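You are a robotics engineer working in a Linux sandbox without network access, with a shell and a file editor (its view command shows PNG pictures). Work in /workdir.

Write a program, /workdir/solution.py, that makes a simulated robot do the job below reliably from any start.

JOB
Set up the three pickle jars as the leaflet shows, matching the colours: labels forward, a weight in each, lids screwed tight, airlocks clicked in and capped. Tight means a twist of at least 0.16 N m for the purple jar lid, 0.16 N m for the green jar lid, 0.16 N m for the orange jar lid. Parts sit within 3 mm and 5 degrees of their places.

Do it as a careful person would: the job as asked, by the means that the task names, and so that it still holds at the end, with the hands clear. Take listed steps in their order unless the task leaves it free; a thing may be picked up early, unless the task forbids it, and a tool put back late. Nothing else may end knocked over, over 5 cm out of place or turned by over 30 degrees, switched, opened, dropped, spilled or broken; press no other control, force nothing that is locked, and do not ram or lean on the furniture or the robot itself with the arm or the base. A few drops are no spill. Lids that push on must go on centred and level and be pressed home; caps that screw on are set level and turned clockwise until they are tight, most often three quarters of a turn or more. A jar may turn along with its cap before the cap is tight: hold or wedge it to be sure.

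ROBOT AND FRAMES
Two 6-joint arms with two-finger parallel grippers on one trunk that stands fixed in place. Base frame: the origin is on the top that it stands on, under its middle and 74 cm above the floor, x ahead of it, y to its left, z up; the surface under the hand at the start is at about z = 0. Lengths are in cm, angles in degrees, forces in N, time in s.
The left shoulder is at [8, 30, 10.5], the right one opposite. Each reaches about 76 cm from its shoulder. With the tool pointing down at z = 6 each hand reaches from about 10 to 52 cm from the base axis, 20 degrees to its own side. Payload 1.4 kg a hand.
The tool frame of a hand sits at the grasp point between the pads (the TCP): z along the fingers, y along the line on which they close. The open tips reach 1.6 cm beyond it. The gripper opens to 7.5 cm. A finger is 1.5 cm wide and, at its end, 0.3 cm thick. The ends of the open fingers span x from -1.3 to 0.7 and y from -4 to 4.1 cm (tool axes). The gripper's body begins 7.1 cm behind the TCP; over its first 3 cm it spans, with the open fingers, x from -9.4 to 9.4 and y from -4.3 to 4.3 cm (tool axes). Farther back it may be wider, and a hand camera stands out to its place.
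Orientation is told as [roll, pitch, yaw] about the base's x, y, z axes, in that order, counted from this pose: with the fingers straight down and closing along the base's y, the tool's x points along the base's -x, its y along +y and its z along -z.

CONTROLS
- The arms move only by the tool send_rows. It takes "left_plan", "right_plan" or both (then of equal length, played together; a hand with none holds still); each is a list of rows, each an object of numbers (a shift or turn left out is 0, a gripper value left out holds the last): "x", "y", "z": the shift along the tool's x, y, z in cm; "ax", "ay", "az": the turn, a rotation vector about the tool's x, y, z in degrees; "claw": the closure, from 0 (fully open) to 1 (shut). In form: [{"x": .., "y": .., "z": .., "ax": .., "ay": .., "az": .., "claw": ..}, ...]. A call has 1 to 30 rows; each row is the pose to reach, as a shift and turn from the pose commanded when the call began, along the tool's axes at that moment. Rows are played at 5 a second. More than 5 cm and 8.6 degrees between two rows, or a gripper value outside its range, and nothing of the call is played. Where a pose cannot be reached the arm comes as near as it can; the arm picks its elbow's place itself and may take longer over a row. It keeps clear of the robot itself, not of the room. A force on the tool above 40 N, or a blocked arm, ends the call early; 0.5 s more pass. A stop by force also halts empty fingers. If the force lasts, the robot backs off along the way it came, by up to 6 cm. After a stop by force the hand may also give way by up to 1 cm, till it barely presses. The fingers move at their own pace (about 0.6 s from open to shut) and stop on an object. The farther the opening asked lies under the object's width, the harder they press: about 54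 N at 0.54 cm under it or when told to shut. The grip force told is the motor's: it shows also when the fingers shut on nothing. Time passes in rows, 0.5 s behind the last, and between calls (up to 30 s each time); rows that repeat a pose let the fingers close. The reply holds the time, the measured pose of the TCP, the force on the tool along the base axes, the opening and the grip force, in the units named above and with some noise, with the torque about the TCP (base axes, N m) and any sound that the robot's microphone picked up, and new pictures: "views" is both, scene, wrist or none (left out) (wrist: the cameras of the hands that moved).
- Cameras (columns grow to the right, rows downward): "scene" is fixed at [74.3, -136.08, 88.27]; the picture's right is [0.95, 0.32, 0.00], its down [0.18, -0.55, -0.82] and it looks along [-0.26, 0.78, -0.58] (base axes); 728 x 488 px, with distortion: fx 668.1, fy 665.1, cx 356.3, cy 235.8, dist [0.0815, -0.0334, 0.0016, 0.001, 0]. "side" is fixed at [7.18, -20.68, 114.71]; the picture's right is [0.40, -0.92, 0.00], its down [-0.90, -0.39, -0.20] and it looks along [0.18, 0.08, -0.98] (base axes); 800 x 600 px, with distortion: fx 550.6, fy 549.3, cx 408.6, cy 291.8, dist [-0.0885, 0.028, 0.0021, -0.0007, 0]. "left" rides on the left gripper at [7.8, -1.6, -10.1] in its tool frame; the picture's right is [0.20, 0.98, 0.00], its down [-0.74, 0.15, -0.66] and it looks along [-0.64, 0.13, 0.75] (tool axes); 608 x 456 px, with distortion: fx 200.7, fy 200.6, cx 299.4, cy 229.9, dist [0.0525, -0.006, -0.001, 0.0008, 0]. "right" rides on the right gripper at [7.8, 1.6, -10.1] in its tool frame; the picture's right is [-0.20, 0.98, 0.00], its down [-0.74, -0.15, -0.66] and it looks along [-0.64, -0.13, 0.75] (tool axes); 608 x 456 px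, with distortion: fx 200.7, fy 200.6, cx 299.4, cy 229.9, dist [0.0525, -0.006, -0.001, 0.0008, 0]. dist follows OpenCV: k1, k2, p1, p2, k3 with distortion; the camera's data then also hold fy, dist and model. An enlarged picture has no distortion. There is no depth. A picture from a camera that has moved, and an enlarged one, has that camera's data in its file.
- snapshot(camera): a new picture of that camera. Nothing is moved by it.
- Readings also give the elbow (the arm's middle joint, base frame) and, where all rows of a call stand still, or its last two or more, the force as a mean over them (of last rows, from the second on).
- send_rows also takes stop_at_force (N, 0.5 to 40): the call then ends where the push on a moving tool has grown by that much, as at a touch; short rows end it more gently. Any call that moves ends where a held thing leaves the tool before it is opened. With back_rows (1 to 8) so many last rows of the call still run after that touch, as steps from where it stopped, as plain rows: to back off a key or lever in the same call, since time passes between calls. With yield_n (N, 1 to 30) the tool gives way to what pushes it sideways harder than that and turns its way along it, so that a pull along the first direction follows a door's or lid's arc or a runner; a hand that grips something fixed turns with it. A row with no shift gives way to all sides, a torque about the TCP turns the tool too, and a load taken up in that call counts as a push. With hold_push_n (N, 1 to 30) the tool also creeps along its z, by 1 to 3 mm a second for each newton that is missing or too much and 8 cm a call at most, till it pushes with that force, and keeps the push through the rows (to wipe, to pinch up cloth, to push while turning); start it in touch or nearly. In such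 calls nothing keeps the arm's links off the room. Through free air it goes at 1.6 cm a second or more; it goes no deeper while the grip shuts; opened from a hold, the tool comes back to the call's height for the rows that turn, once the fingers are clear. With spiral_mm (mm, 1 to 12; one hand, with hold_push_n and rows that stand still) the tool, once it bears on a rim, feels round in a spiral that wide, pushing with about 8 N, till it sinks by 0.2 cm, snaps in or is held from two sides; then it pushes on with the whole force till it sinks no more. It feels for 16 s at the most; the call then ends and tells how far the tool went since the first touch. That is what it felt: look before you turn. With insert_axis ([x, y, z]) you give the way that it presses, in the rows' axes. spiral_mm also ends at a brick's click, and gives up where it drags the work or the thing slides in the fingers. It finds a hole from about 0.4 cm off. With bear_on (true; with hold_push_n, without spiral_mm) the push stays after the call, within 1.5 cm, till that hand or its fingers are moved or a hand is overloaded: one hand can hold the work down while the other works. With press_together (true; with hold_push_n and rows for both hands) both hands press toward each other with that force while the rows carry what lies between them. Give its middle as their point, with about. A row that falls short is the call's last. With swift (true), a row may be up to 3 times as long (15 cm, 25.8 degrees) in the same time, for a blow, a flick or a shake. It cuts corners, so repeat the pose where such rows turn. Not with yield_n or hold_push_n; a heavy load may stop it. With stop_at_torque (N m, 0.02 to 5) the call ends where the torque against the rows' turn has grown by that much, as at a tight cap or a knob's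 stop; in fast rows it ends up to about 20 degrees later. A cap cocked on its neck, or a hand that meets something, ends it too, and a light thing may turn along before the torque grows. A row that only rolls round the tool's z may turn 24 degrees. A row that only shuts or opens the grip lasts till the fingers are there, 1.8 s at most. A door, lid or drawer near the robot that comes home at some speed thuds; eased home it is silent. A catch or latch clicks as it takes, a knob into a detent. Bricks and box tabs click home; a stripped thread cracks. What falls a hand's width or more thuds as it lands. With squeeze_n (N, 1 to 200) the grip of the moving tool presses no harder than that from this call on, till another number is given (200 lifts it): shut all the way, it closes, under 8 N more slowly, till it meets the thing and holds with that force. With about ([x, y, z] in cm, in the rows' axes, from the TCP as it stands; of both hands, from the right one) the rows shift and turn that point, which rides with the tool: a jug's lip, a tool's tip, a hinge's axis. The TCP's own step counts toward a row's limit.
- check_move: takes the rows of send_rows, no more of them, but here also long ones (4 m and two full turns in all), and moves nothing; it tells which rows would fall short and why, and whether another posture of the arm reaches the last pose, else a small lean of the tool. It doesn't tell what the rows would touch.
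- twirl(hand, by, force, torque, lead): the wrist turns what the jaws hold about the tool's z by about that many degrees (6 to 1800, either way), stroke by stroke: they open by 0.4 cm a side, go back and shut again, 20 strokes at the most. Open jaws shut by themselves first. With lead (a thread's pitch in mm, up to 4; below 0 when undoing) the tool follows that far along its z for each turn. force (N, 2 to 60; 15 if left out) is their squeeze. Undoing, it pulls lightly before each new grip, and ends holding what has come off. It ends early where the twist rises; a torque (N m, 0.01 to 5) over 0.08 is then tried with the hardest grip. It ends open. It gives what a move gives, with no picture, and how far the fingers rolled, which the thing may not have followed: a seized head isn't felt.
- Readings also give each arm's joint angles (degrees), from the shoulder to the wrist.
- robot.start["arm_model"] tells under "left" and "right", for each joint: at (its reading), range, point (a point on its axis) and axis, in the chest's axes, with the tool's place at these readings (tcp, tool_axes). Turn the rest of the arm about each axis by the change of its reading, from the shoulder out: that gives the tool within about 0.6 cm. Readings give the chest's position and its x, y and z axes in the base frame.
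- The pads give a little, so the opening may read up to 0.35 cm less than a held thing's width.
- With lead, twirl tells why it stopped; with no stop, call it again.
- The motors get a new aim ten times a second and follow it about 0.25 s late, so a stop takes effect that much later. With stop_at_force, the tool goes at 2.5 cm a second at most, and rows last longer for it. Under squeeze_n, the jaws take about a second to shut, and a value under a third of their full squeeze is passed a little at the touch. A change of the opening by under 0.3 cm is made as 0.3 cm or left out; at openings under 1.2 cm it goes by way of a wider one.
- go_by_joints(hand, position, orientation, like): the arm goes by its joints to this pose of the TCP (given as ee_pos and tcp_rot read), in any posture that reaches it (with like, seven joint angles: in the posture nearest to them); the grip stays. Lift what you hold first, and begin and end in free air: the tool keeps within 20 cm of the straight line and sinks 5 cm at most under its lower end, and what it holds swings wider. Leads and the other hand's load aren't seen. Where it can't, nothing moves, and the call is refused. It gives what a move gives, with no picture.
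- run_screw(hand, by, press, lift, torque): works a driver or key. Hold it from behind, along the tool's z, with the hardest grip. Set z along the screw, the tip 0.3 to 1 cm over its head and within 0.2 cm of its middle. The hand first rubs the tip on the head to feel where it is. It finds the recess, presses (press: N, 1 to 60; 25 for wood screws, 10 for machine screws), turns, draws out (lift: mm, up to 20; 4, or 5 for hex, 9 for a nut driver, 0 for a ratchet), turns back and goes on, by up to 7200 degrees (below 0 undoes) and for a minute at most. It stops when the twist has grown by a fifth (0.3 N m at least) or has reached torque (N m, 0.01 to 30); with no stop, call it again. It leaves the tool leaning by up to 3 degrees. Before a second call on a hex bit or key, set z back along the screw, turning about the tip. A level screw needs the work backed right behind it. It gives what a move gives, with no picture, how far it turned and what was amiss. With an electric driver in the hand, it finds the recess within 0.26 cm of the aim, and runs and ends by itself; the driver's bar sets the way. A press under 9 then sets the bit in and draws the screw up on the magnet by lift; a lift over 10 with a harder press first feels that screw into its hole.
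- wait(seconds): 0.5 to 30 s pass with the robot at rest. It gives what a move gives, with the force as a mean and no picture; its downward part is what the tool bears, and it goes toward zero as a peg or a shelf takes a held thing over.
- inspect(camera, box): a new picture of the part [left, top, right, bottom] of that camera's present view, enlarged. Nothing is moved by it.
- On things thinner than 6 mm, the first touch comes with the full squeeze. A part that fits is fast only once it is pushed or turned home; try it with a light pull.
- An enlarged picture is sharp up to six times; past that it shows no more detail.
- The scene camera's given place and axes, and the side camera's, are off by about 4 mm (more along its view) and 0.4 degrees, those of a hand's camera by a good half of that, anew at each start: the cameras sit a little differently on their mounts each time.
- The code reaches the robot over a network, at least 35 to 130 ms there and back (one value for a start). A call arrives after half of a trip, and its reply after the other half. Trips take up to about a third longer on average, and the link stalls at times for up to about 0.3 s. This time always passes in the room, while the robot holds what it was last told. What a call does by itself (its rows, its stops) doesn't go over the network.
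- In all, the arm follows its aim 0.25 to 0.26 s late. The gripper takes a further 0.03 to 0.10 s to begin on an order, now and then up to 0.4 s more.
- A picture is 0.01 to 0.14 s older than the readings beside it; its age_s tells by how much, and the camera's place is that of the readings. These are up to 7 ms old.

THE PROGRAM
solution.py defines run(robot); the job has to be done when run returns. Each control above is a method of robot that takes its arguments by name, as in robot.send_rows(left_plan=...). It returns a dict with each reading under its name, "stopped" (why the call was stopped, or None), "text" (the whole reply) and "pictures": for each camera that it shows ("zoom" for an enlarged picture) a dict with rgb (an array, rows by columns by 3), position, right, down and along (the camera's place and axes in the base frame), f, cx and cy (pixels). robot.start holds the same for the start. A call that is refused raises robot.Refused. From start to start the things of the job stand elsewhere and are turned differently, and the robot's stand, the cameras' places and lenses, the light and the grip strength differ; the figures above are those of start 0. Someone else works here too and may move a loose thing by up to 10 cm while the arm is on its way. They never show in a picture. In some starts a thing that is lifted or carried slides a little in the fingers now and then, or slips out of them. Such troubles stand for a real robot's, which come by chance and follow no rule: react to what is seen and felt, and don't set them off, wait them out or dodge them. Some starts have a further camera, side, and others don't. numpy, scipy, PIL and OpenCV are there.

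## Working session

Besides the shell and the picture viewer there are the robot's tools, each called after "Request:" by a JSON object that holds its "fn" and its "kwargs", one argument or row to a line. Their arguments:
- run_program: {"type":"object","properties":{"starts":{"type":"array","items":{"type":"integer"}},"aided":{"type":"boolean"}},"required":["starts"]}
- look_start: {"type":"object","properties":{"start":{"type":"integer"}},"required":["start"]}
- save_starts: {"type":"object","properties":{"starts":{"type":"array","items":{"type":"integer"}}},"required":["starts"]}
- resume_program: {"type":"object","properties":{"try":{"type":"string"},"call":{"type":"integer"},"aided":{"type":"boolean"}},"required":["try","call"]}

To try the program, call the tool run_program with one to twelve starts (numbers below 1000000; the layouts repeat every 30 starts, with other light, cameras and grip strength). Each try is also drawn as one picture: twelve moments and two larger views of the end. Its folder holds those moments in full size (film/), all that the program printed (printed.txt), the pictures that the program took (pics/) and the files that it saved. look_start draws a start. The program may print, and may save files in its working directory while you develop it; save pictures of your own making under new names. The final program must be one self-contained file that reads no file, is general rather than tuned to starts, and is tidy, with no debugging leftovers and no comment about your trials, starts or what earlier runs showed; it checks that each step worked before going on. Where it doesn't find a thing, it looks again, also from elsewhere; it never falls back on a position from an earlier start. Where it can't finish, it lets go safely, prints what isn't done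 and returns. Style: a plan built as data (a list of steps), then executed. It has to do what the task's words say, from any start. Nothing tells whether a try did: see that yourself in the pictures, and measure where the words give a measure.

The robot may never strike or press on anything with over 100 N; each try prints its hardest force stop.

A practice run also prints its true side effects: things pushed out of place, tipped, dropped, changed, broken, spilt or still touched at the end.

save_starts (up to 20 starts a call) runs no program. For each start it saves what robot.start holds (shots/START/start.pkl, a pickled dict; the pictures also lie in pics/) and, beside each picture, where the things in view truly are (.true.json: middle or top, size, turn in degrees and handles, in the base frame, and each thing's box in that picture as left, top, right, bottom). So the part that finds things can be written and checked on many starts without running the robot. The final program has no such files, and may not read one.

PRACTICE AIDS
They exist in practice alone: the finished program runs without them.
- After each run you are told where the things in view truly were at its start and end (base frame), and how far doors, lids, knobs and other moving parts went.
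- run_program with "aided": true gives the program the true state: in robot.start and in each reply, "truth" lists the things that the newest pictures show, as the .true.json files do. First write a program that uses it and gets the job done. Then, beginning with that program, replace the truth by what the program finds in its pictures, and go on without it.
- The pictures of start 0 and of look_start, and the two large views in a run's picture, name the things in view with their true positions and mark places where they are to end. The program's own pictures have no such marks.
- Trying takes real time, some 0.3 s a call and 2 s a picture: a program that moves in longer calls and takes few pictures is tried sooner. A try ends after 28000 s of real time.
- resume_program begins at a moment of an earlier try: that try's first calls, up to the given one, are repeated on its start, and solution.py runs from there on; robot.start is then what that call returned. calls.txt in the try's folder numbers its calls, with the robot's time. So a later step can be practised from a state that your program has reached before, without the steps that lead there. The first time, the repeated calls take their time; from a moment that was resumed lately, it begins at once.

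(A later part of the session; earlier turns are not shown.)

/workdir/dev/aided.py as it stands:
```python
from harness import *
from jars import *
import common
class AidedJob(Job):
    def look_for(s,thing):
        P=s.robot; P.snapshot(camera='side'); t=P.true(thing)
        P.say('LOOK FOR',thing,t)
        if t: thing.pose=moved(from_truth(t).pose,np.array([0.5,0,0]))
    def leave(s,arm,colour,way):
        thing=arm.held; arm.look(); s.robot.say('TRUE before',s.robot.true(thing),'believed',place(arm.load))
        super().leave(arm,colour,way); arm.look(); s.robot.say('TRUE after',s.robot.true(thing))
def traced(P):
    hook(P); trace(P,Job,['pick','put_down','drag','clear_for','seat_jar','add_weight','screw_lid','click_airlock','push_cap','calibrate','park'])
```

```bash
cd /workdir; cat src/j_*.py src/k_*.py; cat dev/build.sh; cat solution.py
```

```text
# ---------------------------------------------------------------- taking things up and bringing them somewhere

SQUEEZE = {'jar': 50, 'weight': 40, 'lid': 40, 'airlock': 40, 'cap': 20, 'stand': 40}


class Handler(Finder):
    def __init__(self, robot):
        super().__init__(robot)
        self.under_way = []  # things for which others are being cleared away
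        self.stand_place = None  # where the stand stood, if it has been moved

    def rests(self, thing, others):
        """Poses, by spot and yaw, amid the things and so on the table, at the spots where a thing has room."""
        amid = cv2.convexHull(np.float32([other.middle[:2] for other in self.things] + [base[:2] for base in BASES.values()]))
        spots = np.array([spot for spot in grid(np.arange(8, 70, 4), np.arange(-72, 72, 4))
                          if cv2.pointPolygonTest(amid, tuple(spot), True) > 0])
        poses = resting(thing, spots, np.arange(0, 360, 30.0))
        room = room_round(thing, poses, ROBOT_SOLIDS + solids_of(others))
        return poses[np.argsort(-room.max(1))[:max(12, (room.max(1) > 3.5).sum())]]

    def next_move(self, thing, goals, extras, others):
        """The next move that brings a thing nearer to one of the goals among these other things, or None."""
        solids = {arm: self.solids(arm, others) for arm in self.arms.values()}
        return cheapest_move(thing, goals, extras, self.rests(thing, others), solids)

    def bring(self, thing, goals, extras=0.0):
        """Take a thing up so that it can go to one of the goals. Returns the move that has begun."""
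        for _ in range(20):
            move = self.next_move(thing, goals, extras, self.besides(thing))
            if move is None:
                self.get_at(thing, goals, extras)
            elif self.pick(thing, move):
                if move.final:
                    return move
                self.put_down(move)
        raise Trouble(f'the {thing} could not be taken up')

    def approach(self, arm, thing, hover, opening):
        """Go to a pose over a thing and measure it. Returns its pose, or None if it is not where it was."""
        self.engage(arm)
        arm.set_opening(opening)
        self.travel(arm, hover)
        before = thing.pose @ frame(thing.shape.middle * Z)
        seen = self.measure(arm, thing)
        if seen is None:
            self.look_for(thing)
            return None
        change = between(before, thing.pose @ frame(thing.shape.middle * Z))
        return seen if norm(change[:3]) < 1.0 and norm(change[3:]) < 6 else None

    def pick(self, thing, move):
        """Take a thing and lift it. False if that has to be planned anew."""
        arm, rise = move.arm, RISE[thing.kind] * Z
        thing.pose = move.start
        seen = self.approach(arm, thing, moved(move.tools[0], rise), OPENING[thing.kind])
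        if seen is None:
            return False
        arm.settle(moved(seen @ move.grasp, rise), 0.2)
        seen = self.measure(arm, thing, 0.4)
        if seen is None:
            return False
        arm.settle(moved(seen @ move.grasp, 0.5 * Z), 0.4)
        arm.settle(seen @ move.grasp, 0.15)
        arm.shut(SQUEEZE[thing.kind])
        if abs(arm.opening - thing.shape.grip_width + 0.1) > 0.4:
            arm.set_opening(OPENING[thing.kind])
            arm.withdraw(rise)
            return False
        arm.held, arm.hold = thing, np.linalg.inv(arm.tool) @ seen
        arm.hold[1, 3] -= place(arm.hold @ frame(thing.shape.grip_z * Z))[1]
        arm.withdraw(3 * Z)
        self.check_grip(arm)
        return True

    def check_grip(self, arm):
        if arm.opening < arm.held.shape.grip_width - 0.7:
            raise Trouble(f'the {arm.held} has slipped out of the fingers')
        self.measure_held(arm)

    def lower(self, arm, pose, height, tolerance=0.06):
        """Bring the held thing to a height over a pose close by."""
        arm.settle(moved(pose @ np.linalg.inv(arm.hold), height * Z), tolerance)

    def let_go(self, arm, way):
        thing = arm.held
        thing.pose, arm.held = arm.load, None
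        arm.set_opening(min(OPENING[thing.kind], thing.shape.grip_width + (0.6 if thing.kind == 'weight' else 1.6)))
        arm.withdraw(way)

    def put_down(self, move):
        arm, thing = move.arm, move.arm.held
        self.travel(arm, moved(move.tools[1], 3 * Z))
        self.check_grip(arm)
        self.lower(arm, move.end, 0.5, 0.25)
        arm.press(2)
        self.let_go(arm, RISE[thing.kind] * Z)
        thing.pose = move.end
        self.measure(arm, thing)

    def get_at(self, thing, goals, extras):
        """Drag a thing that cannot be taken up where it lies, or clear away something that is in the way."""
        ends = np.array([thing.middle, place(goals[0])])
        near = sorted((other for other in self.besides(thing, *self.under_way) if other.loose),
                      key=lambda other: min(solid.distance(ends).min() for solid in other.solids()))
        for away in [[]] + [[other] for other in near[:5]] + [near[:count] for count in (2, 3, 5, len(near))]:
            others = self.besides(thing, *away)
            action = (away and self.next_move(thing, goals, extras, others)
                      or cheapest_drag(thing, {arm: self.solids(arm, others) for arm in self.arms.values()}))
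            if action:
                return self.clear_for(thing, action, away) if away else self.drag(thing, action)
        raise Trouble(f'the {thing} is out of reach')

    def clear_for(self, thing, action, blockers):
        """Set aside the one of the blockers that is most in the way of an action."""
        arm, tools = action.arm, action.tools
        needed = np.concatenate([carried(tools, hand_balls(arm.hand, FULLY_OPEN)), arm_balls(arm.hand, backward(arm.hand, tools))], 1)
        needed = np.vstack([*needed, as_balls(thing.points())])
        blocker = min(blockers, key=lambda other: clearance(needed, other.solids(), 20))
        rests = self.rests(blocker, self.besides(blocker)).reshape(-1, 4, 4)
        gaps = np.array([clearance(needed, blocker.solids(rest), 6) for rest in rests])
        if blocker.kind == 'stand' and self.stand_place is None:
            self.stand_place = blocker.pose
        self.under_way.append(thing)
        try:
            extras = np.where(gaps < 2, np.inf, 6 - gaps + 0.03 * norm(place(rests) - blocker.middle))
            self.put_down(self.bring(blocker, rests, extras))
        finally:
            self.under_way.pop()

    def drag(self, thing, drag):
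        arm = drag.arm
        seen = self.approach(arm, thing, drag.tools[1], 0)
        if seen is None:
            return
        hook = moved(drag.hook, thing.middle * [1, 1, 0] + (place(seen) - place(thing.pose)))
        arm.settle(moved(hook, 1.2 * Z), 0.25)
        arm.press(2)
        arm.move(moved(arm.tool, drag.pull), 0.3, **arm.pushing(2))
        arm.withdraw(4 * Z)
        thing.pose = moved(thing.pose, drag.gain)
        if self.measure(arm, thing, 1.5) is None:
            self.look_for(thing)


# ---------------------------------------------------------------- the job

class Job(Handler):
    def seat(self, kind, colour, rack=None):
        rack = self.calibration.rack() if rack is None else rack
        return rack @ frame([self.pockets[colour], 0, SHAPES[kind].seat])

    def fitted(self, kind, colour):
        return next((thing for thing in self.find(kind) if thing.pocket == colour), None)

    def entries(self, thing, colour):
        """The poses from which a part goes into its seat."""
        return likenesses(thing, moved(self.seat(thing.kind, colour), (thing.shape.entry + 0.5) * Z))

    def order(self):
        """The pockets, beginning with the one that the others would stand in front of."""
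        return sorted(COLOURS, key=lambda colour: -min(norm(place(self.seat('jar', colour)) - base) for base in BASES.values()))

    def in_its_turn(self, thing, colour):
        """The other things as they will stand when a part's turn comes."""
        turns = list(itertools.product(PARTS, self.order()))
        before = turns[:turns.index((thing.kind, colour))]
        return ([Thing(kind, pocket, self.seat(kind, pocket), pocket) for kind, pocket in before]
                + [other for other in self.besides(thing) if (other.kind, other.colour) not in before
                   and other.kind not in PARTS[:PARTS.index(thing.kind)]])

    def lay_out(self):
        """Fetch the parts that would be hard to reach once the jars stand in the rack."""
        for thing in sorted((thing for thing in self.things if thing.kind in PARTS and thing.loose),
                            key=lambda thing: min(norm(thing.middle - base) for base in BASES.values())):
            colour = thing.colour or self.order()[-1]
            solids = {arm: self.solids(arm, self.in_its_turn(thing, colour)) for arm in self.arms.values()}
            if taking_cost(thing, solids) < 5:
                continue
            rests = self.rests(thing, self.besides(thing))
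            parking = {arm: grasp_costs(arm, thing, rests.reshape(-1, 4, 4), solids[arm]) for arm in solids}
            ending = {arm: grasp_costs(arm, thing, self.entries(thing, colour), solids[arm]) for arm in solids}
            self.put_down(self.bring(thing, rests.reshape(-1, 4, 4), onward_costs(thing, rests, parking, ending)))

    def fetch(self, kind, colour):
        """Bring a part over its seat. Returns the arm, and the seat as that arm has to aim at it."""
        parts = [thing for thing in self.find(kind) if thing.loose and thing.colour in (None, colour)]
        thing = min(parts, key=lambda thing: taking_cost(thing, {
            arm: self.solids(arm, self.besides(thing)) for arm in self.arms.values()}))
        move = self.bring(thing, self.entries(thing, colour))
        arm, in_rack = move.arm, np.linalg.inv(self.calibration.rack()) @ moved(move.end, -(thing.shape.entry + 0.5) * Z)
        self.travel(arm, moved(move.tools[1], 1.5 * Z))
        for _ in range(2):
            self.check_grip(arm)
            rack = self.sight_rack(arm)
            seat = (self.calibration.rack() if rack is None else rack) @ in_rack
            if kind in ('airlock', 'cap'):
                lid = self.measure(arm, self.fitted('lid', colour), 0.4)
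                if lid is not None:
                    seat = moved(seat, place(lid) - place(seat) + (thing.shape.seat - SHAPES['lid'].seat) * Z)
            self.lower(arm, seat, thing.shape.entry + 0.6)
        return arm, seat

    def leave(self, arm, colour, way):
        thing = arm.held
        self.let_go(arm, way)
        thing.pose, thing.pocket = self.seat(thing.kind, colour), colour

    def seat_jar(self, colour):
        arm, seat = self.fetch('jar', colour)
        self.lower(arm, seat, 0.5, 0.2)
        arm.press(3)
        self.leave(arm, colour, 7 * Z)

    def add_weight(self, colour):
        arm, seat = self.fetch('weight', colour)
        self.lower(arm, seat, 0.5, 0.15)
        arm.press(1.5)
        self.leave(arm, colour, 5 * Z)

    def stroke(self, arm, lid, point):
        """The tool poses of the longest clockwise turn about a point on the lid."""
        azimuths = bearing(point - BASES[arm.hand]) + np.arange(60, -61, -5)
        strokes = []
        for tilt in (20, 25, 15, 30, 35, 40, 45):
            tools = frame(point) @ facing(azimuths, tilt) @ frame(-Z)
            easy = hardship(arm, tools, FULLY_OPEN, self.solids(arm, self.besides(lid))) < 3
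            strokes += [np.array(list(run)) for fine, run in itertools.groupby(tools, lambda _, flags=iter(easy): next(flags)) if fine]
        return max(strokes, key=lambda tools: min(len(tools), 19))

    def screw_lid(self, colour):
        arm, seat = self.fetch('lid', colour)
        lid = arm.held
        self.lower(arm, seat, 1.1, 0.15)
        arm.press(3)
        lid.pose, arm.held = arm.load, None
        point = place(seat) + (lid.shape.grip_z + 0.8) * Z
        total, stops = 0, 0
        for _ in range(30):
            arm.set_opening(7.2)
            tools = self.stroke(arm, lid, point - min(0.8, total / 900) * Z)
            arm.follow(leg(arm, arm.tool, tools[0]))
            arm.settle(tools[0], 0.15)
            arm.shut(30)
            start = arm.tool
            stopped = arm.follow(turned(start, np.outer(-5 * np.arange(1, len(tools)), Z), point), stop_at_torque=0.3, **arm.pushing(3))
            angle = norm(between(start, arm.tool)[3:])
            total += angle
            if stopped and angle < 5:
                break
        arm.held, arm.hold = lid, np.linalg.inv(arm.tool) @ lid.pose
        self.leave(arm, colour, 4 * Z)

    def click_airlock(self, colour):
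        arm, seat = self.fetch('airlock', colour)
        self.lower(arm, seat, 1.1)
        arm.press(28, 15)
        self.leave(arm, colour, 7 * Z)

    def push_cap(self, colour):
        arm, seat = self.fetch('cap', colour)
        self.lower(arm, seat, 1.4)
        arm.press(28, 15)
        self.leave(arm, colour, 4 * Z)
#!/bin/bash
cd /workdir/src; cat [a-z]_*.py > /workdir/dev/jars.py
import sys; sys.path.insert(0,'/workdir/dev')
from aided import *
C=np.array([0.15,0.15,0.2,4.8,4.4,4.4])
def strain(q,point,F):
    T=forward('right',q); N=forward('right',q+1e-3*np.eye(6))
    lev=(place(N@frame(point))-place(T@frame(point)))/np.radians(1e-3)/100
    return C*(lev@F)
def bear(P,arm,thing,point,fs):
    cmd=arm.reading.copy(); q0=arm.joints
    for f in fs:
        new=forward('right',q0+strain(q0,point,-f*Z)); rows=[dict(zip(ROW_KEYS,map(float,r))) for r in between(cmd,line(cmd,new,1,3))]; cmd=new
        st=arm.send(rows+rows[-1:]*2); r=arm.reply; P.snapshot(camera='right'); t=P.true(thing); P.say(f,t,[k for k in r if 'sound' in k])
        if st: break
def run(robot):
    P,B,_=restore(robot,'/workdir/runs/022_start0/cp_clicked.pkl'); B.__class__=AidedJob; traced(P)
    B.fitted('airlock','green').pose=B.seat('airlock','green')
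    arm,seat=B.fetch('cap','green'); cap=arm.held
    B.lower(arm,seat,1.4); arm.press(2); P.snapshot(camera='right'); P.say(P.true(cap),place(arm.load))
    checkpoint(P,B,'capon')
    B.leave(arm,'green',2.5*Z); P.snapshot(camera='right'); P.say(P.true(cap)); B.measure(arm,cap,0.4)
    arm.set_opening(0); tip=np.array([0.7,0,1.6])
    T=frame(place(seat)+2.0*Z)@facing(bearing(cap.middle-BASES['right']),20)@frame(-tip)
    arm.settle(moved(T,0.5*Z),0.1); arm.press(2)
    bear(P,arm,cap,tip,(4,8,12,16,20,24,28,32,20,0))
    arm.withdraw(3*Z); arm.set_opening(5); P.snapshot(camera='right'); P.say(P.true(cap)); B.measure(arm,cap,0.4)
    checkpoint(P,B,'capped')
```

```bash
cd /workdir; cat dev/harness.py dev/aided.py dev/survey_dev.py dev/mock.py dev/mockjob.py dev/lg.sh
```

```text
import sys, os, time, pickle, numpy as np, cv2
sys.path.insert(0,'/workdir/dev')
import jars as J, dbg
from PIL import Image
np.set_printoptions(precision=2,suppress=True,linewidth=220)
cv2.setNumThreads(1)
NAMES={'jar of cabbage':('jar','purple'),'jar of beans':('jar','green'),'jar of carrots':('jar','orange'),'pickle weight':('weight',None),'airlock cap':('cap',None),'leaflet':('leaflet',None),'airlock stand':('stand',None)}
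for c in J.COLOURS: NAMES[c+' jar lid']=('lid',c); NAMES[c+' airlock']=('airlock',c)
def from_truth(t):
    k,c=NAMES[t['name']]; x,y,z=t['centre']
    if k=='airlock':
        T=J.frame([x,y,z],t['yaw']*J.Z)@J.spin(J.Y,t['tilt'])@J.spin(J.Z,180)@J.frame(-3.35*J.Z)
    else: T=J.frame([x,y,t['foot_top_z'][0]],t['yaw']*J.Z)
    return J.Thing(k,c,T)
class Proxy:
    def __init__(s,robot,n=0):
        s.robot=robot; s.start=robot.start; s.Refused=robot.Refused; s.n=n; s.truth=robot.start.get('truth') or []; s.log=open('log.txt','a'); s.last=None; s.B=None; s.all=list(s.truth)
    def say(s,*a):
        print(f'[{s.n}]',*a,file=s.log,flush=True)
    def __getattr__(s,name):
        f=getattr(s.robot,name)
        def call(**kw):
            r=f(**kw); s.n+=1; s.last=r
            if r.get('pictures') and r.get('truth'): s.watch(r['truth'])
            if r.get('pictures') and r.get('truth'): s.truth=r['truth']; s.all=s.truth+[t for t in s.all if not any(u['name']==t['name'] and (np.linalg.norm(np.subtract(u['centre'],t['centre']))<1 or t['name'] not in('pickle weight','airlock cap')) for u in s.truth)]
            extra=[l for l in r['text'].split('\n') if l and not l.startswith(('t:','left_','right_','chest','right joints allow','left joints allow','truth'))]
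            if name not in('snapshot','inspect'):
                h='left' if 'left_plan' in kw or kw.get('hand')=='left' else 'right'
                o={k:(v if not k.endswith('plan') else len(v)) for k,v in kw.items()}
                s.say(name,o,'t',r.get('t'),'pos',r.get(h+'_ee_pos'),'F',r.get(h+'_mean force') or r.get(h+'_contact_force'),'T',r.get(h+'_ft_torque'),'w',r.get(h+'_grip_width'),r.get(h+'_finger_force'),*(['STOP',r['stopped']] if r['stopped'] else []),*extra)
            return r
        return call
    def watch(s,truth):
        for t in truth:
            c=[u for u in s.all if u['name']==t['name']]
            if not c or 'centre' not in t: continue
            u=min(c,key=lambda u:np.linalg.norm(np.subtract(u['centre'],t['centre'])))
            d=np.linalg.norm(np.subtract(u['centre'],t['centre']))
            held=[a.held for a in getattr(s.B,'arms',{}).values() if a.held]
            if (d>0.05 or abs(u.get('tilt',0)-t.get('tilt',0))>1 or abs(J.wrapped(u['yaw']-t['yaw']))>2) and not any(NAMES.get(t['name'])==(h.kind,h.colour) and np.linalg.norm(h.middle[:2]-t['centre'][:2])<3 for h in held):
                s.say('   ~',t['name'],u['centre'],'->',t['centre'],'yaw',u['yaw'],t['yaw'],'tilt',t.get('tilt'))
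    def true(s,thing):
        c=[t for t in s.truth if NAMES.get(t['name'])==(thing.kind,thing.colour)]
        if not c: return None
        return min(c,key=lambda t:np.linalg.norm(np.array(t['centre'])-thing.middle))
def hook(P,save_views=True):
    of=J.fit
    os.makedirs('fits',exist_ok=True); cnt=[0]
    def fit(view,thing,start,freedom,reaches=(20,10,5,3)):
        f=of(view,thing,start,freedom,reaches)
        t=P.true(thing); cnt[0]+=1
        mid=J.place(f.pose)+f.pose[:3,2]*{'jar':4.7,'weight':1.225}.get(thing.kind,thing.shape.middle)
        P.say('  fit',thing,'q %.2f'%f.quality,'vis %.2f'%f.in_sight,'moved',J.between(start,f.pose),'at',mid,'lean %.1f'%J.lean(f.pose),*(['err',mid-t['centre'],'tilt',t['tilt'],'yaw',t['yaw'],'%.1f'%J.bearing(f.pose[:3,2 if thing.kind=='airlock' else 0])] if t else []))
        if save_views:
            im=dbg.draw(view,thing,start,k=1,col=(255,0,0)); im=dbg.draw(view,thing,f.pose,im,k=1)
            Image.fromarray(im).save(f'fits/{P.n:04d}_{cnt[0]:03d}_{thing.kind}.jpg',quality=90)
            v=J.View.__new__(J.View); v.__dict__.update(view.__dict__); v.image=np.clip(view.image,0,255).round().astype(np.uint8)
            pickle.dump((v,thing,start,freedom,reaches,t),open(f'fits/{P.n:04d}_{cnt[0]:03d}_{thing.kind}.pkl','wb'))
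        return f
    J.fit=fit
def link(B,P):
    B.robot=P
    if P: P.B=B
    for a in [*B.arms.values(),*getattr(B,'cameras',[])]: a.robot=P
def checkpoint(P,B,name,extra=None):
    link(B,None); pickle.dump((P.n,B,extra),open(f'cp_{name}.pkl','wb')); link(B,P)
    P.say('CHECKPOINT',name)
def restore(robot,path):
    n,B,extra=pickle.load(open(path,'rb')); P=Proxy(robot,n); link(B,P)
    return P,B,extra
def trace(P,cls,names):
    for name in names:
        def wrap(f,name):
            def g(s,*a,**k):
                def short(x):
                    if isinstance(x,J.Thing): return f'{x}@{x.middle}'
                    if isinstance(x,J.Arm): return x.hand
                    if isinstance(x,J.FixedCamera): return x.name
                    if isinstance(x,np.ndarray) and x.shape==(4,4): return str(J.place(x))
                    if isinstance(x,J.Move): return f'Move({x.arm.hand} cost {x.cost:.1f} {"final" if x.final else "via"} to {J.place(x.end)} tilts {180-J.lean(x.tools)})'
                    if isinstance(x,J.Drag): return f'Drag({x.arm.hand} cost {x.cost:.1f} gain {x.gain} tilt {180-J.lean(x.hook):.0f})'
                    if isinstance(x,np.ndarray): return f'arr{x.shape}' if x.size>3 else str(x)
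                    if isinstance(x,list): return str([short(y) for y in x])
                    return str(x)
                P.say('==',name,*map(short,a))
                try: return f(s,*a,**k)
                except J.Trouble as e: P.say('!!',name,e); raise
            g.__name__=name
            return g
        setattr(cls,name,wrap(getattr(cls,name),name))
from harness import *
from jars import *
import common
class AidedJob(Job):
    def look_for(s,thing):
        P=s.robot; P.snapshot(camera='side'); t=P.true(thing)
        P.say('LOOK FOR',thing,t)
        if t: thing.pose=moved(from_truth(t).pose,np.array([0.5,0,0]))
    def leave(s,arm,colour,way):
        thing=arm.held; arm.look(); s.robot.say('TRUE before',s.robot.true(thing),'believed',place(arm.load))
        super().leave(arm,colour,way); arm.look(); s.robot.say('TRUE after',s.robot.true(thing))
def traced(P):
    hook(P); trace(P,Job,['pick','put_down','drag','clear_for','seat_jar','add_weight','screw_lid','click_airlock','push_cap','calibrate','park'])
from harness import *
from jars import *
import jars
def hook_locate(P):
    os.makedirs('locs',exist_ok=True); ol=jars.locate; cnt=[0]
    def locate(view,thing,poses,count,apart):
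        f=ol(view,thing,poses,count,apart); cnt[0]+=1
        if f:
            mid=place(f.pose@frame(thing.shape.middle*Z))
            ts=[t for t in P.all if t['name'] in NAMES]; t=min(ts,key=lambda t:norm(np.array(t['centre'][:2])-mid[:2])) if ts else None
            d=norm(np.array(t['centre'][:2])-mid[:2]) if t else 99
            P.say('  locate',thing,'q %.2f vis %.2f'%(f.quality,f.in_sight),np.array(f.by_piece),'at',mid,'lean %.0f'%lean(f.pose),'| true:',t['name'] if d<4 else '-','%.1f'%d)
            if thing.kind in PARTS:
                im=dbg.draw(view,thing,f.pose,k=1); Image.fromarray(im).resize((400,300)).save(f'locs/{P.n:04d}_{cnt[0]:03d}_{thing.kind}.jpg',quality=88)
                fn=f'locs/{P.n:04d}.pkl'
                if not os.path.exists(fn):
                    v=View.__new__(View); v.__dict__.update(view.__dict__); v.image=np.clip(view.image,0,255).round().astype(np.uint8)
                    pickle.dump((v,thing.colour,place(poses).mean(0),t if d<4 else None),open(fn,'wb'))
        return f
    jars.locate=locate
def report(P,B):
    out=[]; used=set()
    for th in B.things:
        c=[t for t in P.all if NAMES.get(t['name'])==(th.kind,th.colour)]
        if not c: continue
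        t=min(c,key=lambda t:norm(np.array(t['centre'])-th.middle)); T=from_truth(t)
        e=(th.middle-T.middle); line=f'{th} err {e}'
        bad=norm(e[:2])>1.6
        if th.kind=='jar':
            k=int(np.argmax(th.labels)); yaw=wrapped(bearing((th.pose@spin(Z,90*k))[:3,0])-t['yaw']); line+=f' labels {th.labels} yaw err {yaw:.0f}'; bad|=abs(yaw)>8 and np.sort(th.labels)[-1]-np.sort(th.labels)[-2]>0.5
        if th.kind=='airlock':
            a=np.degrees(np.arccos(np.clip(th.pose[:3,2]@T.pose[:3,2],-1,1))); line+=f' axis err {a:.0f}'; bad|=a>12
        P.say(line,'BAD' if bad else '')
        if bad: out.append(line)
    print('calls',P.n,'pockets',B.pockets,'rack',B.calibration.state[-3:],'stand',len(B.find('stand')),'BAD',out)
import numpy as np, copy, jars as J, common
from scipy.spatial.transform import Rotation
class Mock:
    class Refused(Exception): pass
    def __init__(s,i):
        s.start=common.load(i); s.T={h:J.read_pose(s.start,h) for h in J.BASES}; s.w={h:7.5 for h in J.BASES}; s.rows=0; s.calls=0
        s.mount={h:np.linalg.inv(s.T[h])@J.camera_pose(s.start['pictures'][h]) for h in J.BASES}
    def reply(s):
        r={'stopped':None,'text':'','t':s.rows/5+s.calls/2}
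        for h,T in s.T.items():
            r[h+'_ee_pos']=T[:3,3].round(2).tolist(); r[h+'_tcp_rot']=Rotation.from_matrix((T@J.FINGERS_DOWN)[:3,:3]).as_euler('xyz',degrees=True).round(1).tolist()
            r[h+'_grip_width']=s.w[h]; r[h+'_contact_force']=[0,0,0]
        return r
    def send_rows(s,**kw):
        s.calls+=1
        for h in J.BASES:
            rows=kw.get(h+'_plan')
            if rows:
                assert len(rows)<=30
                v=np.array([[0]*6]+[[r.get(k,0) for k in J.ROW_KEYS] for r in rows]); Ts=s.T[h]@J.frame(v[:,:3],v[:,3:])
                d=J.between(Ts[:-1],Ts[1:]); assert J.norm(d[:,:3]).max()<=5 and J.norm(d[:,3:]).max()<=8.6,d
                s.T[h]=Ts[-1]; s.rows+=len(rows)
                if 'claw' in rows[-1]: s.w[h]=7.5*(1-rows[-1]['claw'])
        return s.reply()
    def pic(s,cam):
        p=dict(s.start['pictures'][cam])
        if cam in s.T:
            C=s.T[cam]@s.mount[cam]; p.update(position=C[:3,3],right=C[:3,0],down=C[:3,1],along=C[:3,2])
        return p
    def snapshot(s,camera): return dict(s.reply(),pictures={camera:s.pic(camera)})
    def inspect(s,camera,box): return dict(s.reply(),pictures={'zoom':s.pic(camera)})
import sys,time; sys.path.insert(0,'/workdir/dev')
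from harness import *
from jars import *
import mock, common
def true_things(i):
    th=[]
    for t in common.truth(i):
        x=from_truth(t)
        if not any(o.kind==x.kind and o.colour==x.colour and norm(o.middle-x.middle)<1 for o in th): th.append(x)
    return th
class MockJob(Job):
    verbose=True
    def say(s,*a):
        if s.verbose: print(*a,flush=True)
    def measure(s,arm,thing,doubt=1.0): return thing.pose
    def measure_held(s,arm): return True
    def sight_rack(s,arm): return s.calibration.rack()
    def review(s): pass
    def pick(s,thing,move):
        move.arm.shut=lambda f,a=move.arm: a.set_opening(thing.shape.grip_width)
        s.say('   pick',thing,move.arm.hand,'cost %.1f'%move.cost,'final' if move.final else 'via',thing.middle,'->',place(move.end),'tilts',180-lean(move.tools)); s.picks+=1; s.worst=max(s.worst,move.cost)
        return super().pick(thing,move)
    def drag(s,thing,drag):
        s.say('   drag',thing,drag.arm.hand,'cost %.1f'%drag.cost,thing.middle,drag.gain); s.drags+=1
        return super().drag(thing,drag)
    def clear_for(s,thing,action,blockers):
        s.say('   clear for',thing,[str(b) for b in blockers]); s.clears+=1
        return super().clear_for(thing,action,blockers)
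    def screw_home(s,*a): pass
def setup(i,rack,extra=()):
    R=mock.Mock(i); B=MockJob(R); B.picks=B.drags=B.clears=B.worst=0
    B.things=true_things(i)+list(extra); B.calibration.state[-3:]=rack; B.things.append(Thing('rack',None,B.calibration.rack()))
    B.fence_in(); return R,B
if __name__=='__main__':
    R,B=setup(0,[40.6,-23.7,-45],[Thing('stand',None,frame([65.5,-41,0],-45*Z))])
    t=time.time(); B.engage(B.arms['right']); B.lay_out(); print('laid out',time.time()-t)
    for f in (B.seat_jar,B.add_weight,B.screw_lid,B.click_airlock,B.push_cap):
        for c in B.order(): print(f.__name__,c,R.calls,round(time.time()-t)); f(c)
#!/bin/bash
sed -E "s/'name': //; s/'size': [^]]*], //; s/stops so far.*//; s/'insert_axis': [^]]*],?//; s/'(right|left)_plan': /n/; s/send_rows //; s/ believed None//" /workdir/runs/$1*/log.txt | cut -c1-${2:-300}
```

```bash
cd /workdir; df -h /workdir | tail -1; du -sh runs; ls runs/024_start0 runs/024_start0/pics | head -30; dev/lg.sh 015 230 | grep -v fit | tail -30; cat dev/dbg.py dev/common.py
```

```text
/dev/vda        252G  2.8G   79G   4% /
992M	runs
runs/024_start0:
calls.txt
cp_capon.pkl
cp_capped.pkl
film
film.png
fits
log.txt
pics
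printed.txt
solution.py

runs/024_start0/pics:
346_zoom.json
346_zoom.png
349_zoom.json
349_zoom.png
352_zoom.json
352_zoom.png
359_zoom.json
359_zoom.png
362_zoom.json
362_zoom.png
363_right.json
363_right.png
364_zoom.json
364_zoom.png
371_zoom.json
371_zoom.png
372_right.json
[86] TRUE {'orange airlock', 'centre': [76.7, -48.7, 1.5], 'yaw': -37.0, 'tilt': 88, 'foot_top_z': [-0.3, 3.3]}
[87] {n9, 'hold_push_n': 2, } t 109.2 pos [75.25, -48.37, 3.29] F [4.2, -0.3, 2.8] T [0.06, -0.09, -0.02] w 0.0 41.8
[87] [-1.37  0.68  0.71]
[88] TRUE {'orange airlock', 'centre': [76.0, -48.0, 1.5], 'yaw': 128.0, 'tilt': 90, 'foot_top_z': [-0.5, 3.5]}
[89] {n5} t 110.9 pos [74.47, -48.44, 4.56] F [-0.1, -0.1, -0.9] T [-0.04, -0.04, 0.02] w 0.0 41.6
[90] {n3} t 112.1 pos [75.18, -48.42, 7.02] F [-0.6, -0.2, -1.1] T [-0.01, 0.03, -0.01] w 0.0 41.5
[91] TRUE {'orange airlock', 'centre': [75.9, -47.9, 1.5], 'yaw': 129.0, 'tilt': 90, 'foot_top_z': [-0.6, 3.6]}
[92] False
[92] [ inf  inf 0.78 0.86 1.67 1.38]
[93] {n3} t 113.6 pos [75.35, -48.68, 7.5] F [1.9, 0.1, 0.5] T [0.03, -0.01, 0.04] w 0.0 41.9
[94] {n1} t 114.5 pos [75.39, -48.67, 6.45] F [-2.7, 0.7, 0.2] T [0.01, 0.02, 0.0] w 0.0 41.4
[95] False
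[95] [ inf  inf 0.78 0.86 1.67 1.38]
[96] {n3} t 115.9 pos [75.33, -48.84, 4.05] F [0.5, 0.5, 0.9] T [0.01, 0.04, -0.01] w 0.0 41.9
[97] {n1} t 116.7 pos [75.36, -48.74, 3.62] F [-6.8, 1.0, 0.4] T [0.04, 0.02, 0.02] w 0.0 42.1
[98] {n1} t 117.5 pos [75.5, -48.77, 3.91] F [-4.8, 0.1, 0.1] T [0.0, 0.01, -0.01] w 0.0 41.5
[99] {n1} t 118.3 pos [75.36, -48.75, 3.58] F [2.6, -0.1, 0.4] T [0.01, 0.04, 0.04] w 0.0 41.3
[100] {n1} t 119.1 pos [75.42, -48.74, 3.62] F [-2.4, 1.1, -0.4] T [0.01, 0.0, 0.05] w 0.0 41.9
[101] {n1} t 119.9 pos [75.43, -48.7, 3.66] F [-0.7, 0.3, -1.4] T [0.05, -0.01, 0.0] w 0.0 41.6
[102] TRUE {'orange airlock', 'centre': [75.9, -47.9, 1.5], 'yaw': 128.0, 'tilt': 90, 'foot_top_z': [-0.6, 3.6]}
[103] {n6, 'hold_push_n': 2, } t 121.8 pos [75.67, -48.93, 3.25] F [0.01, -0.1, 1.82] T [0.03, 0.03, 0.02] w 0.0 40.9
[103] [ 0.28 -0.2   0.67]
[104] TRUE {'orange airlock', 'centre': [76.0, -48.0, 1.5], 'yaw': 127.0, 'tilt': 89, 'foot_top_z': [-0.5, 3.5]}
[105] {n9, 'hold_push_n': 2, } t 124.2 pos [74.05, -48.24, 3.3] F [5.8, -0.7, 4.1] T [0.04, -0.07, 0.02] w 0.0 41.7
[105] [-1.37  0.49  0.71]
[106] TRUE {'orange airlock', 'centre': [75.4, -47.4, 1.5], 'yaw': 129.0, 'tilt': 90, 'foot_top_z': [-0.6, 3.6]}
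[107] {n5} t 125.9 pos [73.3, -48.3, 4.51] F [-0.1, -0.3, -1.1] T [-0.01, -0.03, -0.01] w 0.0 41.8
[108] {n3} t 127.3 pos [73.76, -48.12, 7.12] F [5.7, -1.0, -1.7] T [0.05, 0.07, 0.02] w 0.0 41.8
[109] TRUE {'orange airlock', 'centre': [75.3, -47.3, 1.5], 'yaw': 129.0, 'tilt': 90, 'foot_top_z': [-0.5, 3.5]}
[110] False
import numpy as np, cv2
import jars as J
def draw(view,thing,pose,im=None,k=1.5,col=(0,0,255)):
    if im is None: im=cv2.resize(np.clip(view.image,0,255).astype(np.uint8),None,fx=k,fy=k,interpolation=cv2.INTER_CUBIC)
    pts,*_=J.outline(view,thing.shape,pose)
    for p in view.pixel(pts): cv2.circle(im,tuple(int(round(c*16)) for c in (p+0.5)*k-0.5),14,col,-1,cv2.LINE_AA,4)
    return im
def tile(ims,cols):
    h=max(i.shape[0] for i in ims); w=max(i.shape[1] for i in ims)
    out=np.zeros((h*((len(ims)+cols-1)//cols),w*cols,3),np.uint8)
    for k,i in enumerate(ims): out[k//cols*h:k//cols*h+i.shape[0],k%cols*w:k%cols*w+i.shape[1]]=i
    return out
import pickle, json, numpy as np, glob, cv2
def load(i): return pickle.load(open(f'/workdir/shots/{i}/start.pkl','rb'))
def truth(i):
    th={}
    for f in glob.glob(f'/workdir/shots/{i}/pics/*.true.json'):
        for t in json.load(open(f))['things']:
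            th[(t['name'],tuple(t['centre']))]=t
    return list(th.values())
def project(p,P):
    P=np.asarray(P,float); d=P-np.asarray(p['position'])
    x=d@np.asarray(p['right']); y=d@np.asarray(p['down']); z=d@np.asarray(p['along'])
    x=x/z;y=y/z
    if 'dist' in p:
        k1,k2,p1,p2,k3=p['dist']; r2=x*x+y*y
        g=1+k1*r2+k2*r2*r2+k3*r2**3
        x,y=x*g+2*p1*x*y+p2*(r2+2*x*x), y*g+p1*(r2+2*y*y)+2*p2*x*y
    return np.stack([p['f']*x+p['cx'],p.get('fy',p['f'])*y+p['cy']],-1)
def topdown(p,z=0,x0=-15,x1=95,y0=-85,y1=45,res=5):
    xs=np.arange(x1,x0,-1/res); ys=np.arange(y1,y0,-1/res)
    X,Y=np.meshgrid(xs,ys,indexing='ij')
    uv=project(p,np.stack([X,Y,np.full_like(X,z)],-1)).astype(np.float32)
    return cv2.remap(p['rgb'],uv[...,0],uv[...,1],cv2.INTER_CUBIC)
from PIL import Image
def P(run,name): return pickle.load(open(f'/workdir/runs/{run}/{name}.pkl','rb'))
def plane_view(p,origin,ax,ay,xr,yr,res=20,grid=1.0):
    origin,ax,ay=map(np.asarray,(origin,ax,ay))
    xs=np.arange(xr[0],xr[1],1/res); ys=np.arange(yr[1],yr[0],-1/res)
    Xg,Yg=np.meshgrid(xs,ys)
    uv=project(p,origin+Xg[...,None]*ax+Yg[...,None]*ay).astype(np.float32)
    im=cv2.remap(p['rgb'],uv[...,0],uv[...,1],cv2.INTER_CUBIC).copy()
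    if grid:
        ov=im.copy()
        for x in np.arange(np.ceil(xr[0]),xr[1],grid):
            u=int(round((x-xr[0])*res)); cv2.line(ov,(u,0),(u,im.shape[0]),(255,0,0) if x%5==0 else (0,160,255),1)
            if x%2==0: cv2.putText(im,'%g'%x,(u+2,12),0,0.4,(255,255,0),1); cv2.putText(ov,'%g'%x,(u+2,12),0,0.4,(255,255,0),1)
        for y in np.arange(np.ceil(yr[0]),yr[1],grid):
            v=int(round((yr[1]-y)*res)); cv2.line(ov,(0,v),(im.shape[1],v),(255,0,0) if y%5==0 else (0,160,255),1)
            if y%2==0: cv2.putText(im,'%g'%y,(2,v-2),0,0.4,(255,255,0),1); cv2.putText(ov,'%g'%y,(2,v-2),0,0.4,(255,255,0),1)
        im=cv2.addWeighted(im,0.6,ov,0.4,0)
    return im
def save(im,f='/tmp/a.png'): Image.fromarray(im).save(f)
def gam(im,g=0.55): return (255*(im/255.)**g).astype(np.uint8)
```

```bash
cd /workdir; dev/lg.sh 022 260 | grep -v ' fit' | head -40; dev/lg.sh 018 200 | grep -A75 'screw_lid' | grep -v ' fit' | tail -52
```

```text
[264] {n29} t 357.9 pos [40.32, -23.48, 19.92] F [2.9, 0.7, 2.4] T [-0.02, 0.02, 0.01] w 4.49 0.0
[265] {n1} t 358.8 pos [40.02, -23.6, 20.0] F [-0.2, 1.1, 0.7] T [-0.01, -0.02, -0.02] w 4.49 0.0
[266] [[  0.67   0.74  -0.03  41.08]
 [ -0.74   0.67   0.   -23.42]
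 [  0.02   0.02   1.    10.54]
 [  0.     0.     0.     1.  ]]
[268] {n3} t 360.5 pos [40.08, -23.76, 18.14] F [2.2, 1.1, 1.9] T [-0.03, 0.01, -0.01] w 4.49 0.1
[269] {n2} t 361.5 pos [40.0, -23.61, 17.24] F [2.3, 0.3, 1.6] T [-0.03, 0.08, 0.01] w 4.49 0.1
[270] {n1} t 362.3 pos [39.94, -23.55, 17.18] F [2.0, -0.6, 1.7] T [0.01, 0.03, -0.01] w 4.49 0.1
[271] {n1} t 363.1 pos [40.02, -23.52, 17.04] F [1.3, -0.3, 1.0] T [-0.02, 0.02, 0.01] w 4.49 0.0
[272] {n5, 'squeeze_n': 200} t 364.9 pos [40.05, -23.62, 17.07] F [-0.2, -0.09, 0.64] T [0.01, -0.03, 0.01] w 2.89 54.2
[273] {n3} t 366.1 pos [40.0, -23.58, 16.99] F [-0.73, -0.34, 1.47] T [0.05, -0.02, 0.0] w 2.89 54.3
[274] 4 {'green airlock', 'centre': [40.3, -23.4, 13.8], 'yaw': 174.0, 'tilt': 0, 'foot_top_z': [10.4, 17.2]} []
[275] {n3} t 367.4 pos [39.97, -23.53, 16.95] F [0.52, -0.21, 5.1] T [0.02, -0.03, 0.0] w 2.89 53.9
[276] 8 {'green airlock', 'centre': [40.3, -23.4, 13.8], 'yaw': 174.0, 'tilt': 0, 'foot_top_z': [10.4, 17.2]} []
[277] {n3} t 368.7 pos [39.97, -23.59, 16.91] F [1.03, 0.39, 10.53] T [0.01, -0.06, 0.02] w 2.89 53.8
[278] 12 {'green airlock', 'centre': [40.3, -23.4, 13.8], 'yaw': 174.0, 'tilt': 0, 'foot_top_z': [10.4, 17.1]} []
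[279] {n3} t 370.0 pos [39.94, -23.64, 16.86] F [-0.67, -0.18, 11.87] T [0.06, -0.11, -0.03] w 2.89 53.8
[280] 16 {'green airlock', 'centre': [40.3, -23.4, 13.8], 'yaw': 174.0, 'tilt': 0, 'foot_top_z': [10.4, 17.1]} []
[281] {n3} t 371.3 pos [39.87, -23.62, 16.85] F [0.03, -0.1, 14.86] T [0.08, -0.12, -0.01] w 2.89 53.6
[282] 20 {'green airlock', 'centre': [40.3, -23.4, 13.8], 'yaw': 174.0, 'tilt': 0, 'foot_top_z': [10.4, 17.1]} []
[283] {n3} t 372.6 pos [39.85, -23.66, 16.68] F [-0.22, 1.16, 19.51] T [-0.12, -0.26, -0.05] w 2.89 54.4 heard: snap
[284] 24 {'green airlock', 'centre': [40.3, -23.4, 13.7], 'yaw': 174.0, 'tilt': 0, 'foot_top_z': [10.3, 17.0]} []
[285] {n3} t 373.9 pos [39.7, -23.75, 16.49] F [1.04, 0.77, 21.59] T [-0.12, -0.17, -0.04] w 2.89 53.3
[286] 28 {'green airlock', 'centre': [40.3, -23.4, 13.7], 'yaw': 175.0, 'tilt': 0, 'foot_top_z': [10.3, 17.0]} []
[287] {n3} t 375.2 pos [39.68, -23.66, 16.41] F [1.27, 0.48, 23.06] T [-0.11, -0.28, -0.05] w 2.89 53.4
[288] 32 {'green airlock', 'centre': [40.3, -23.4, 13.7], 'yaw': 175.0, 'tilt': 0, 'foot_top_z': [10.3, 17.0]} []
[289] {n3} t 376.5 pos [39.64, -23.61, 16.24] F [2.47, 0.98, 24.32] T [-0.18, -0.11, 0.0] w 2.89 53.7
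[290] 36 {'green airlock', 'centre': [40.3, -23.4, 13.7], 'yaw': 175.0, 'tilt': 0, 'foot_top_z': [10.3, 17.0]} []
[291] {n4} t 377.9 pos [39.92, -23.57, 16.75] F [-1.82, -0.2, 13.75] T [0.01, -0.44, 0.01] w 2.89 53.4
[292] 20 {'green airlock', 'centre': [40.3, -23.4, 13.7], 'yaw': 175.0, 'tilt': 0, 'foot_top_z': [10.3, 17.0]} []
[293] {n5} t 379.6 pos [40.04, -23.54, 16.97] F [1.44, -0.02, 0.06] T [0.0, -0.03, -0.02] w 2.89 53.8
[294] 0 {'green airlock', 'centre': [40.3, -23.4, 13.7], 'yaw': 175.0, 'tilt': 0, 'foot_top_z': [10.3, 17.0]} []
[295] {n2} t 380.9 pos [39.98, -23.57, 17.11] F [1.98, 0.3, 0.82] T [-0.03, 0.01, 0.01] w 4.49 0.0
[296] {n4} t 382.3 pos [40.15, -23.65, 20.12] F [-1.7, 0.0, -1.7] T [0.01, -0.06, -0.04] w 4.49 0.0
[297] {'green airlock', 'centre': [40.3, -23.4, 13.7], 'yaw': 175.0, 'tilt': 0, 'foot_top_z': [10.3, 17.0]}
[298] CHECKPOINT clicked
[141] == screw_lid green
[141] == pick green lid@[ 8.41 -5.87  1.15] Move(right cost 4.2 final to [ 41.08 -23.31  10.7 ] tilts [24.97 25.  ])
[141] == park left
[142] {n2} t 149.4 pos [40.14, -23.61, 15.34] F [-0.64, -0.07, -0.59] T [0.03, -0.02, -0.04] w 7.51 0.0
[143] {n20} t 154.0 pos [8.81, -6.65, 6.12] F [-0.6, 1.5, 0.3] T [-0.02, -0.01, -0.01] w 7.51 0.0
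[145] {n1} t 155.1 pos [8.32, -6.34, 6.49] F [0.4, 0.2, -0.2] T [0.0, 0.01, -0.02] w 7.51 0.1
[146] {n1} t 155.9 pos [8.23, -6.31, 6.61] F [0.3, -0.2, -1.5] T [0.03, -0.01, 0.01] w 7.51 0.2
[148] {n5} t 157.8 pos [8.05, -6.45, 3.49] F [0.0, -0.1, 1.5] T [0.0, 0.02, 0.03] w 7.51 0.1
[149] {n2} t 158.9 pos [8.11, -6.49, 2.69] F [0.1, 0.5, -0.1] T [0.0, -0.02, 0.0] w 7.51 0.1
[150] {n5, 'squeeze_n': 40} t 161.1 pos [8.13, -6.53, 2.58] F [0.53, 0.17, 0.51] T [0.01, 0.09, 0.03] w 5.81 32.8
[151] {n4} t 162.5 pos [8.11, -6.44, 5.42] F [-0.5, 0.2, -1.8] T [0.03, -0.02, 0.04] w 5.81 32.3
[152] !! screw_lid the right arm has no clear way
```

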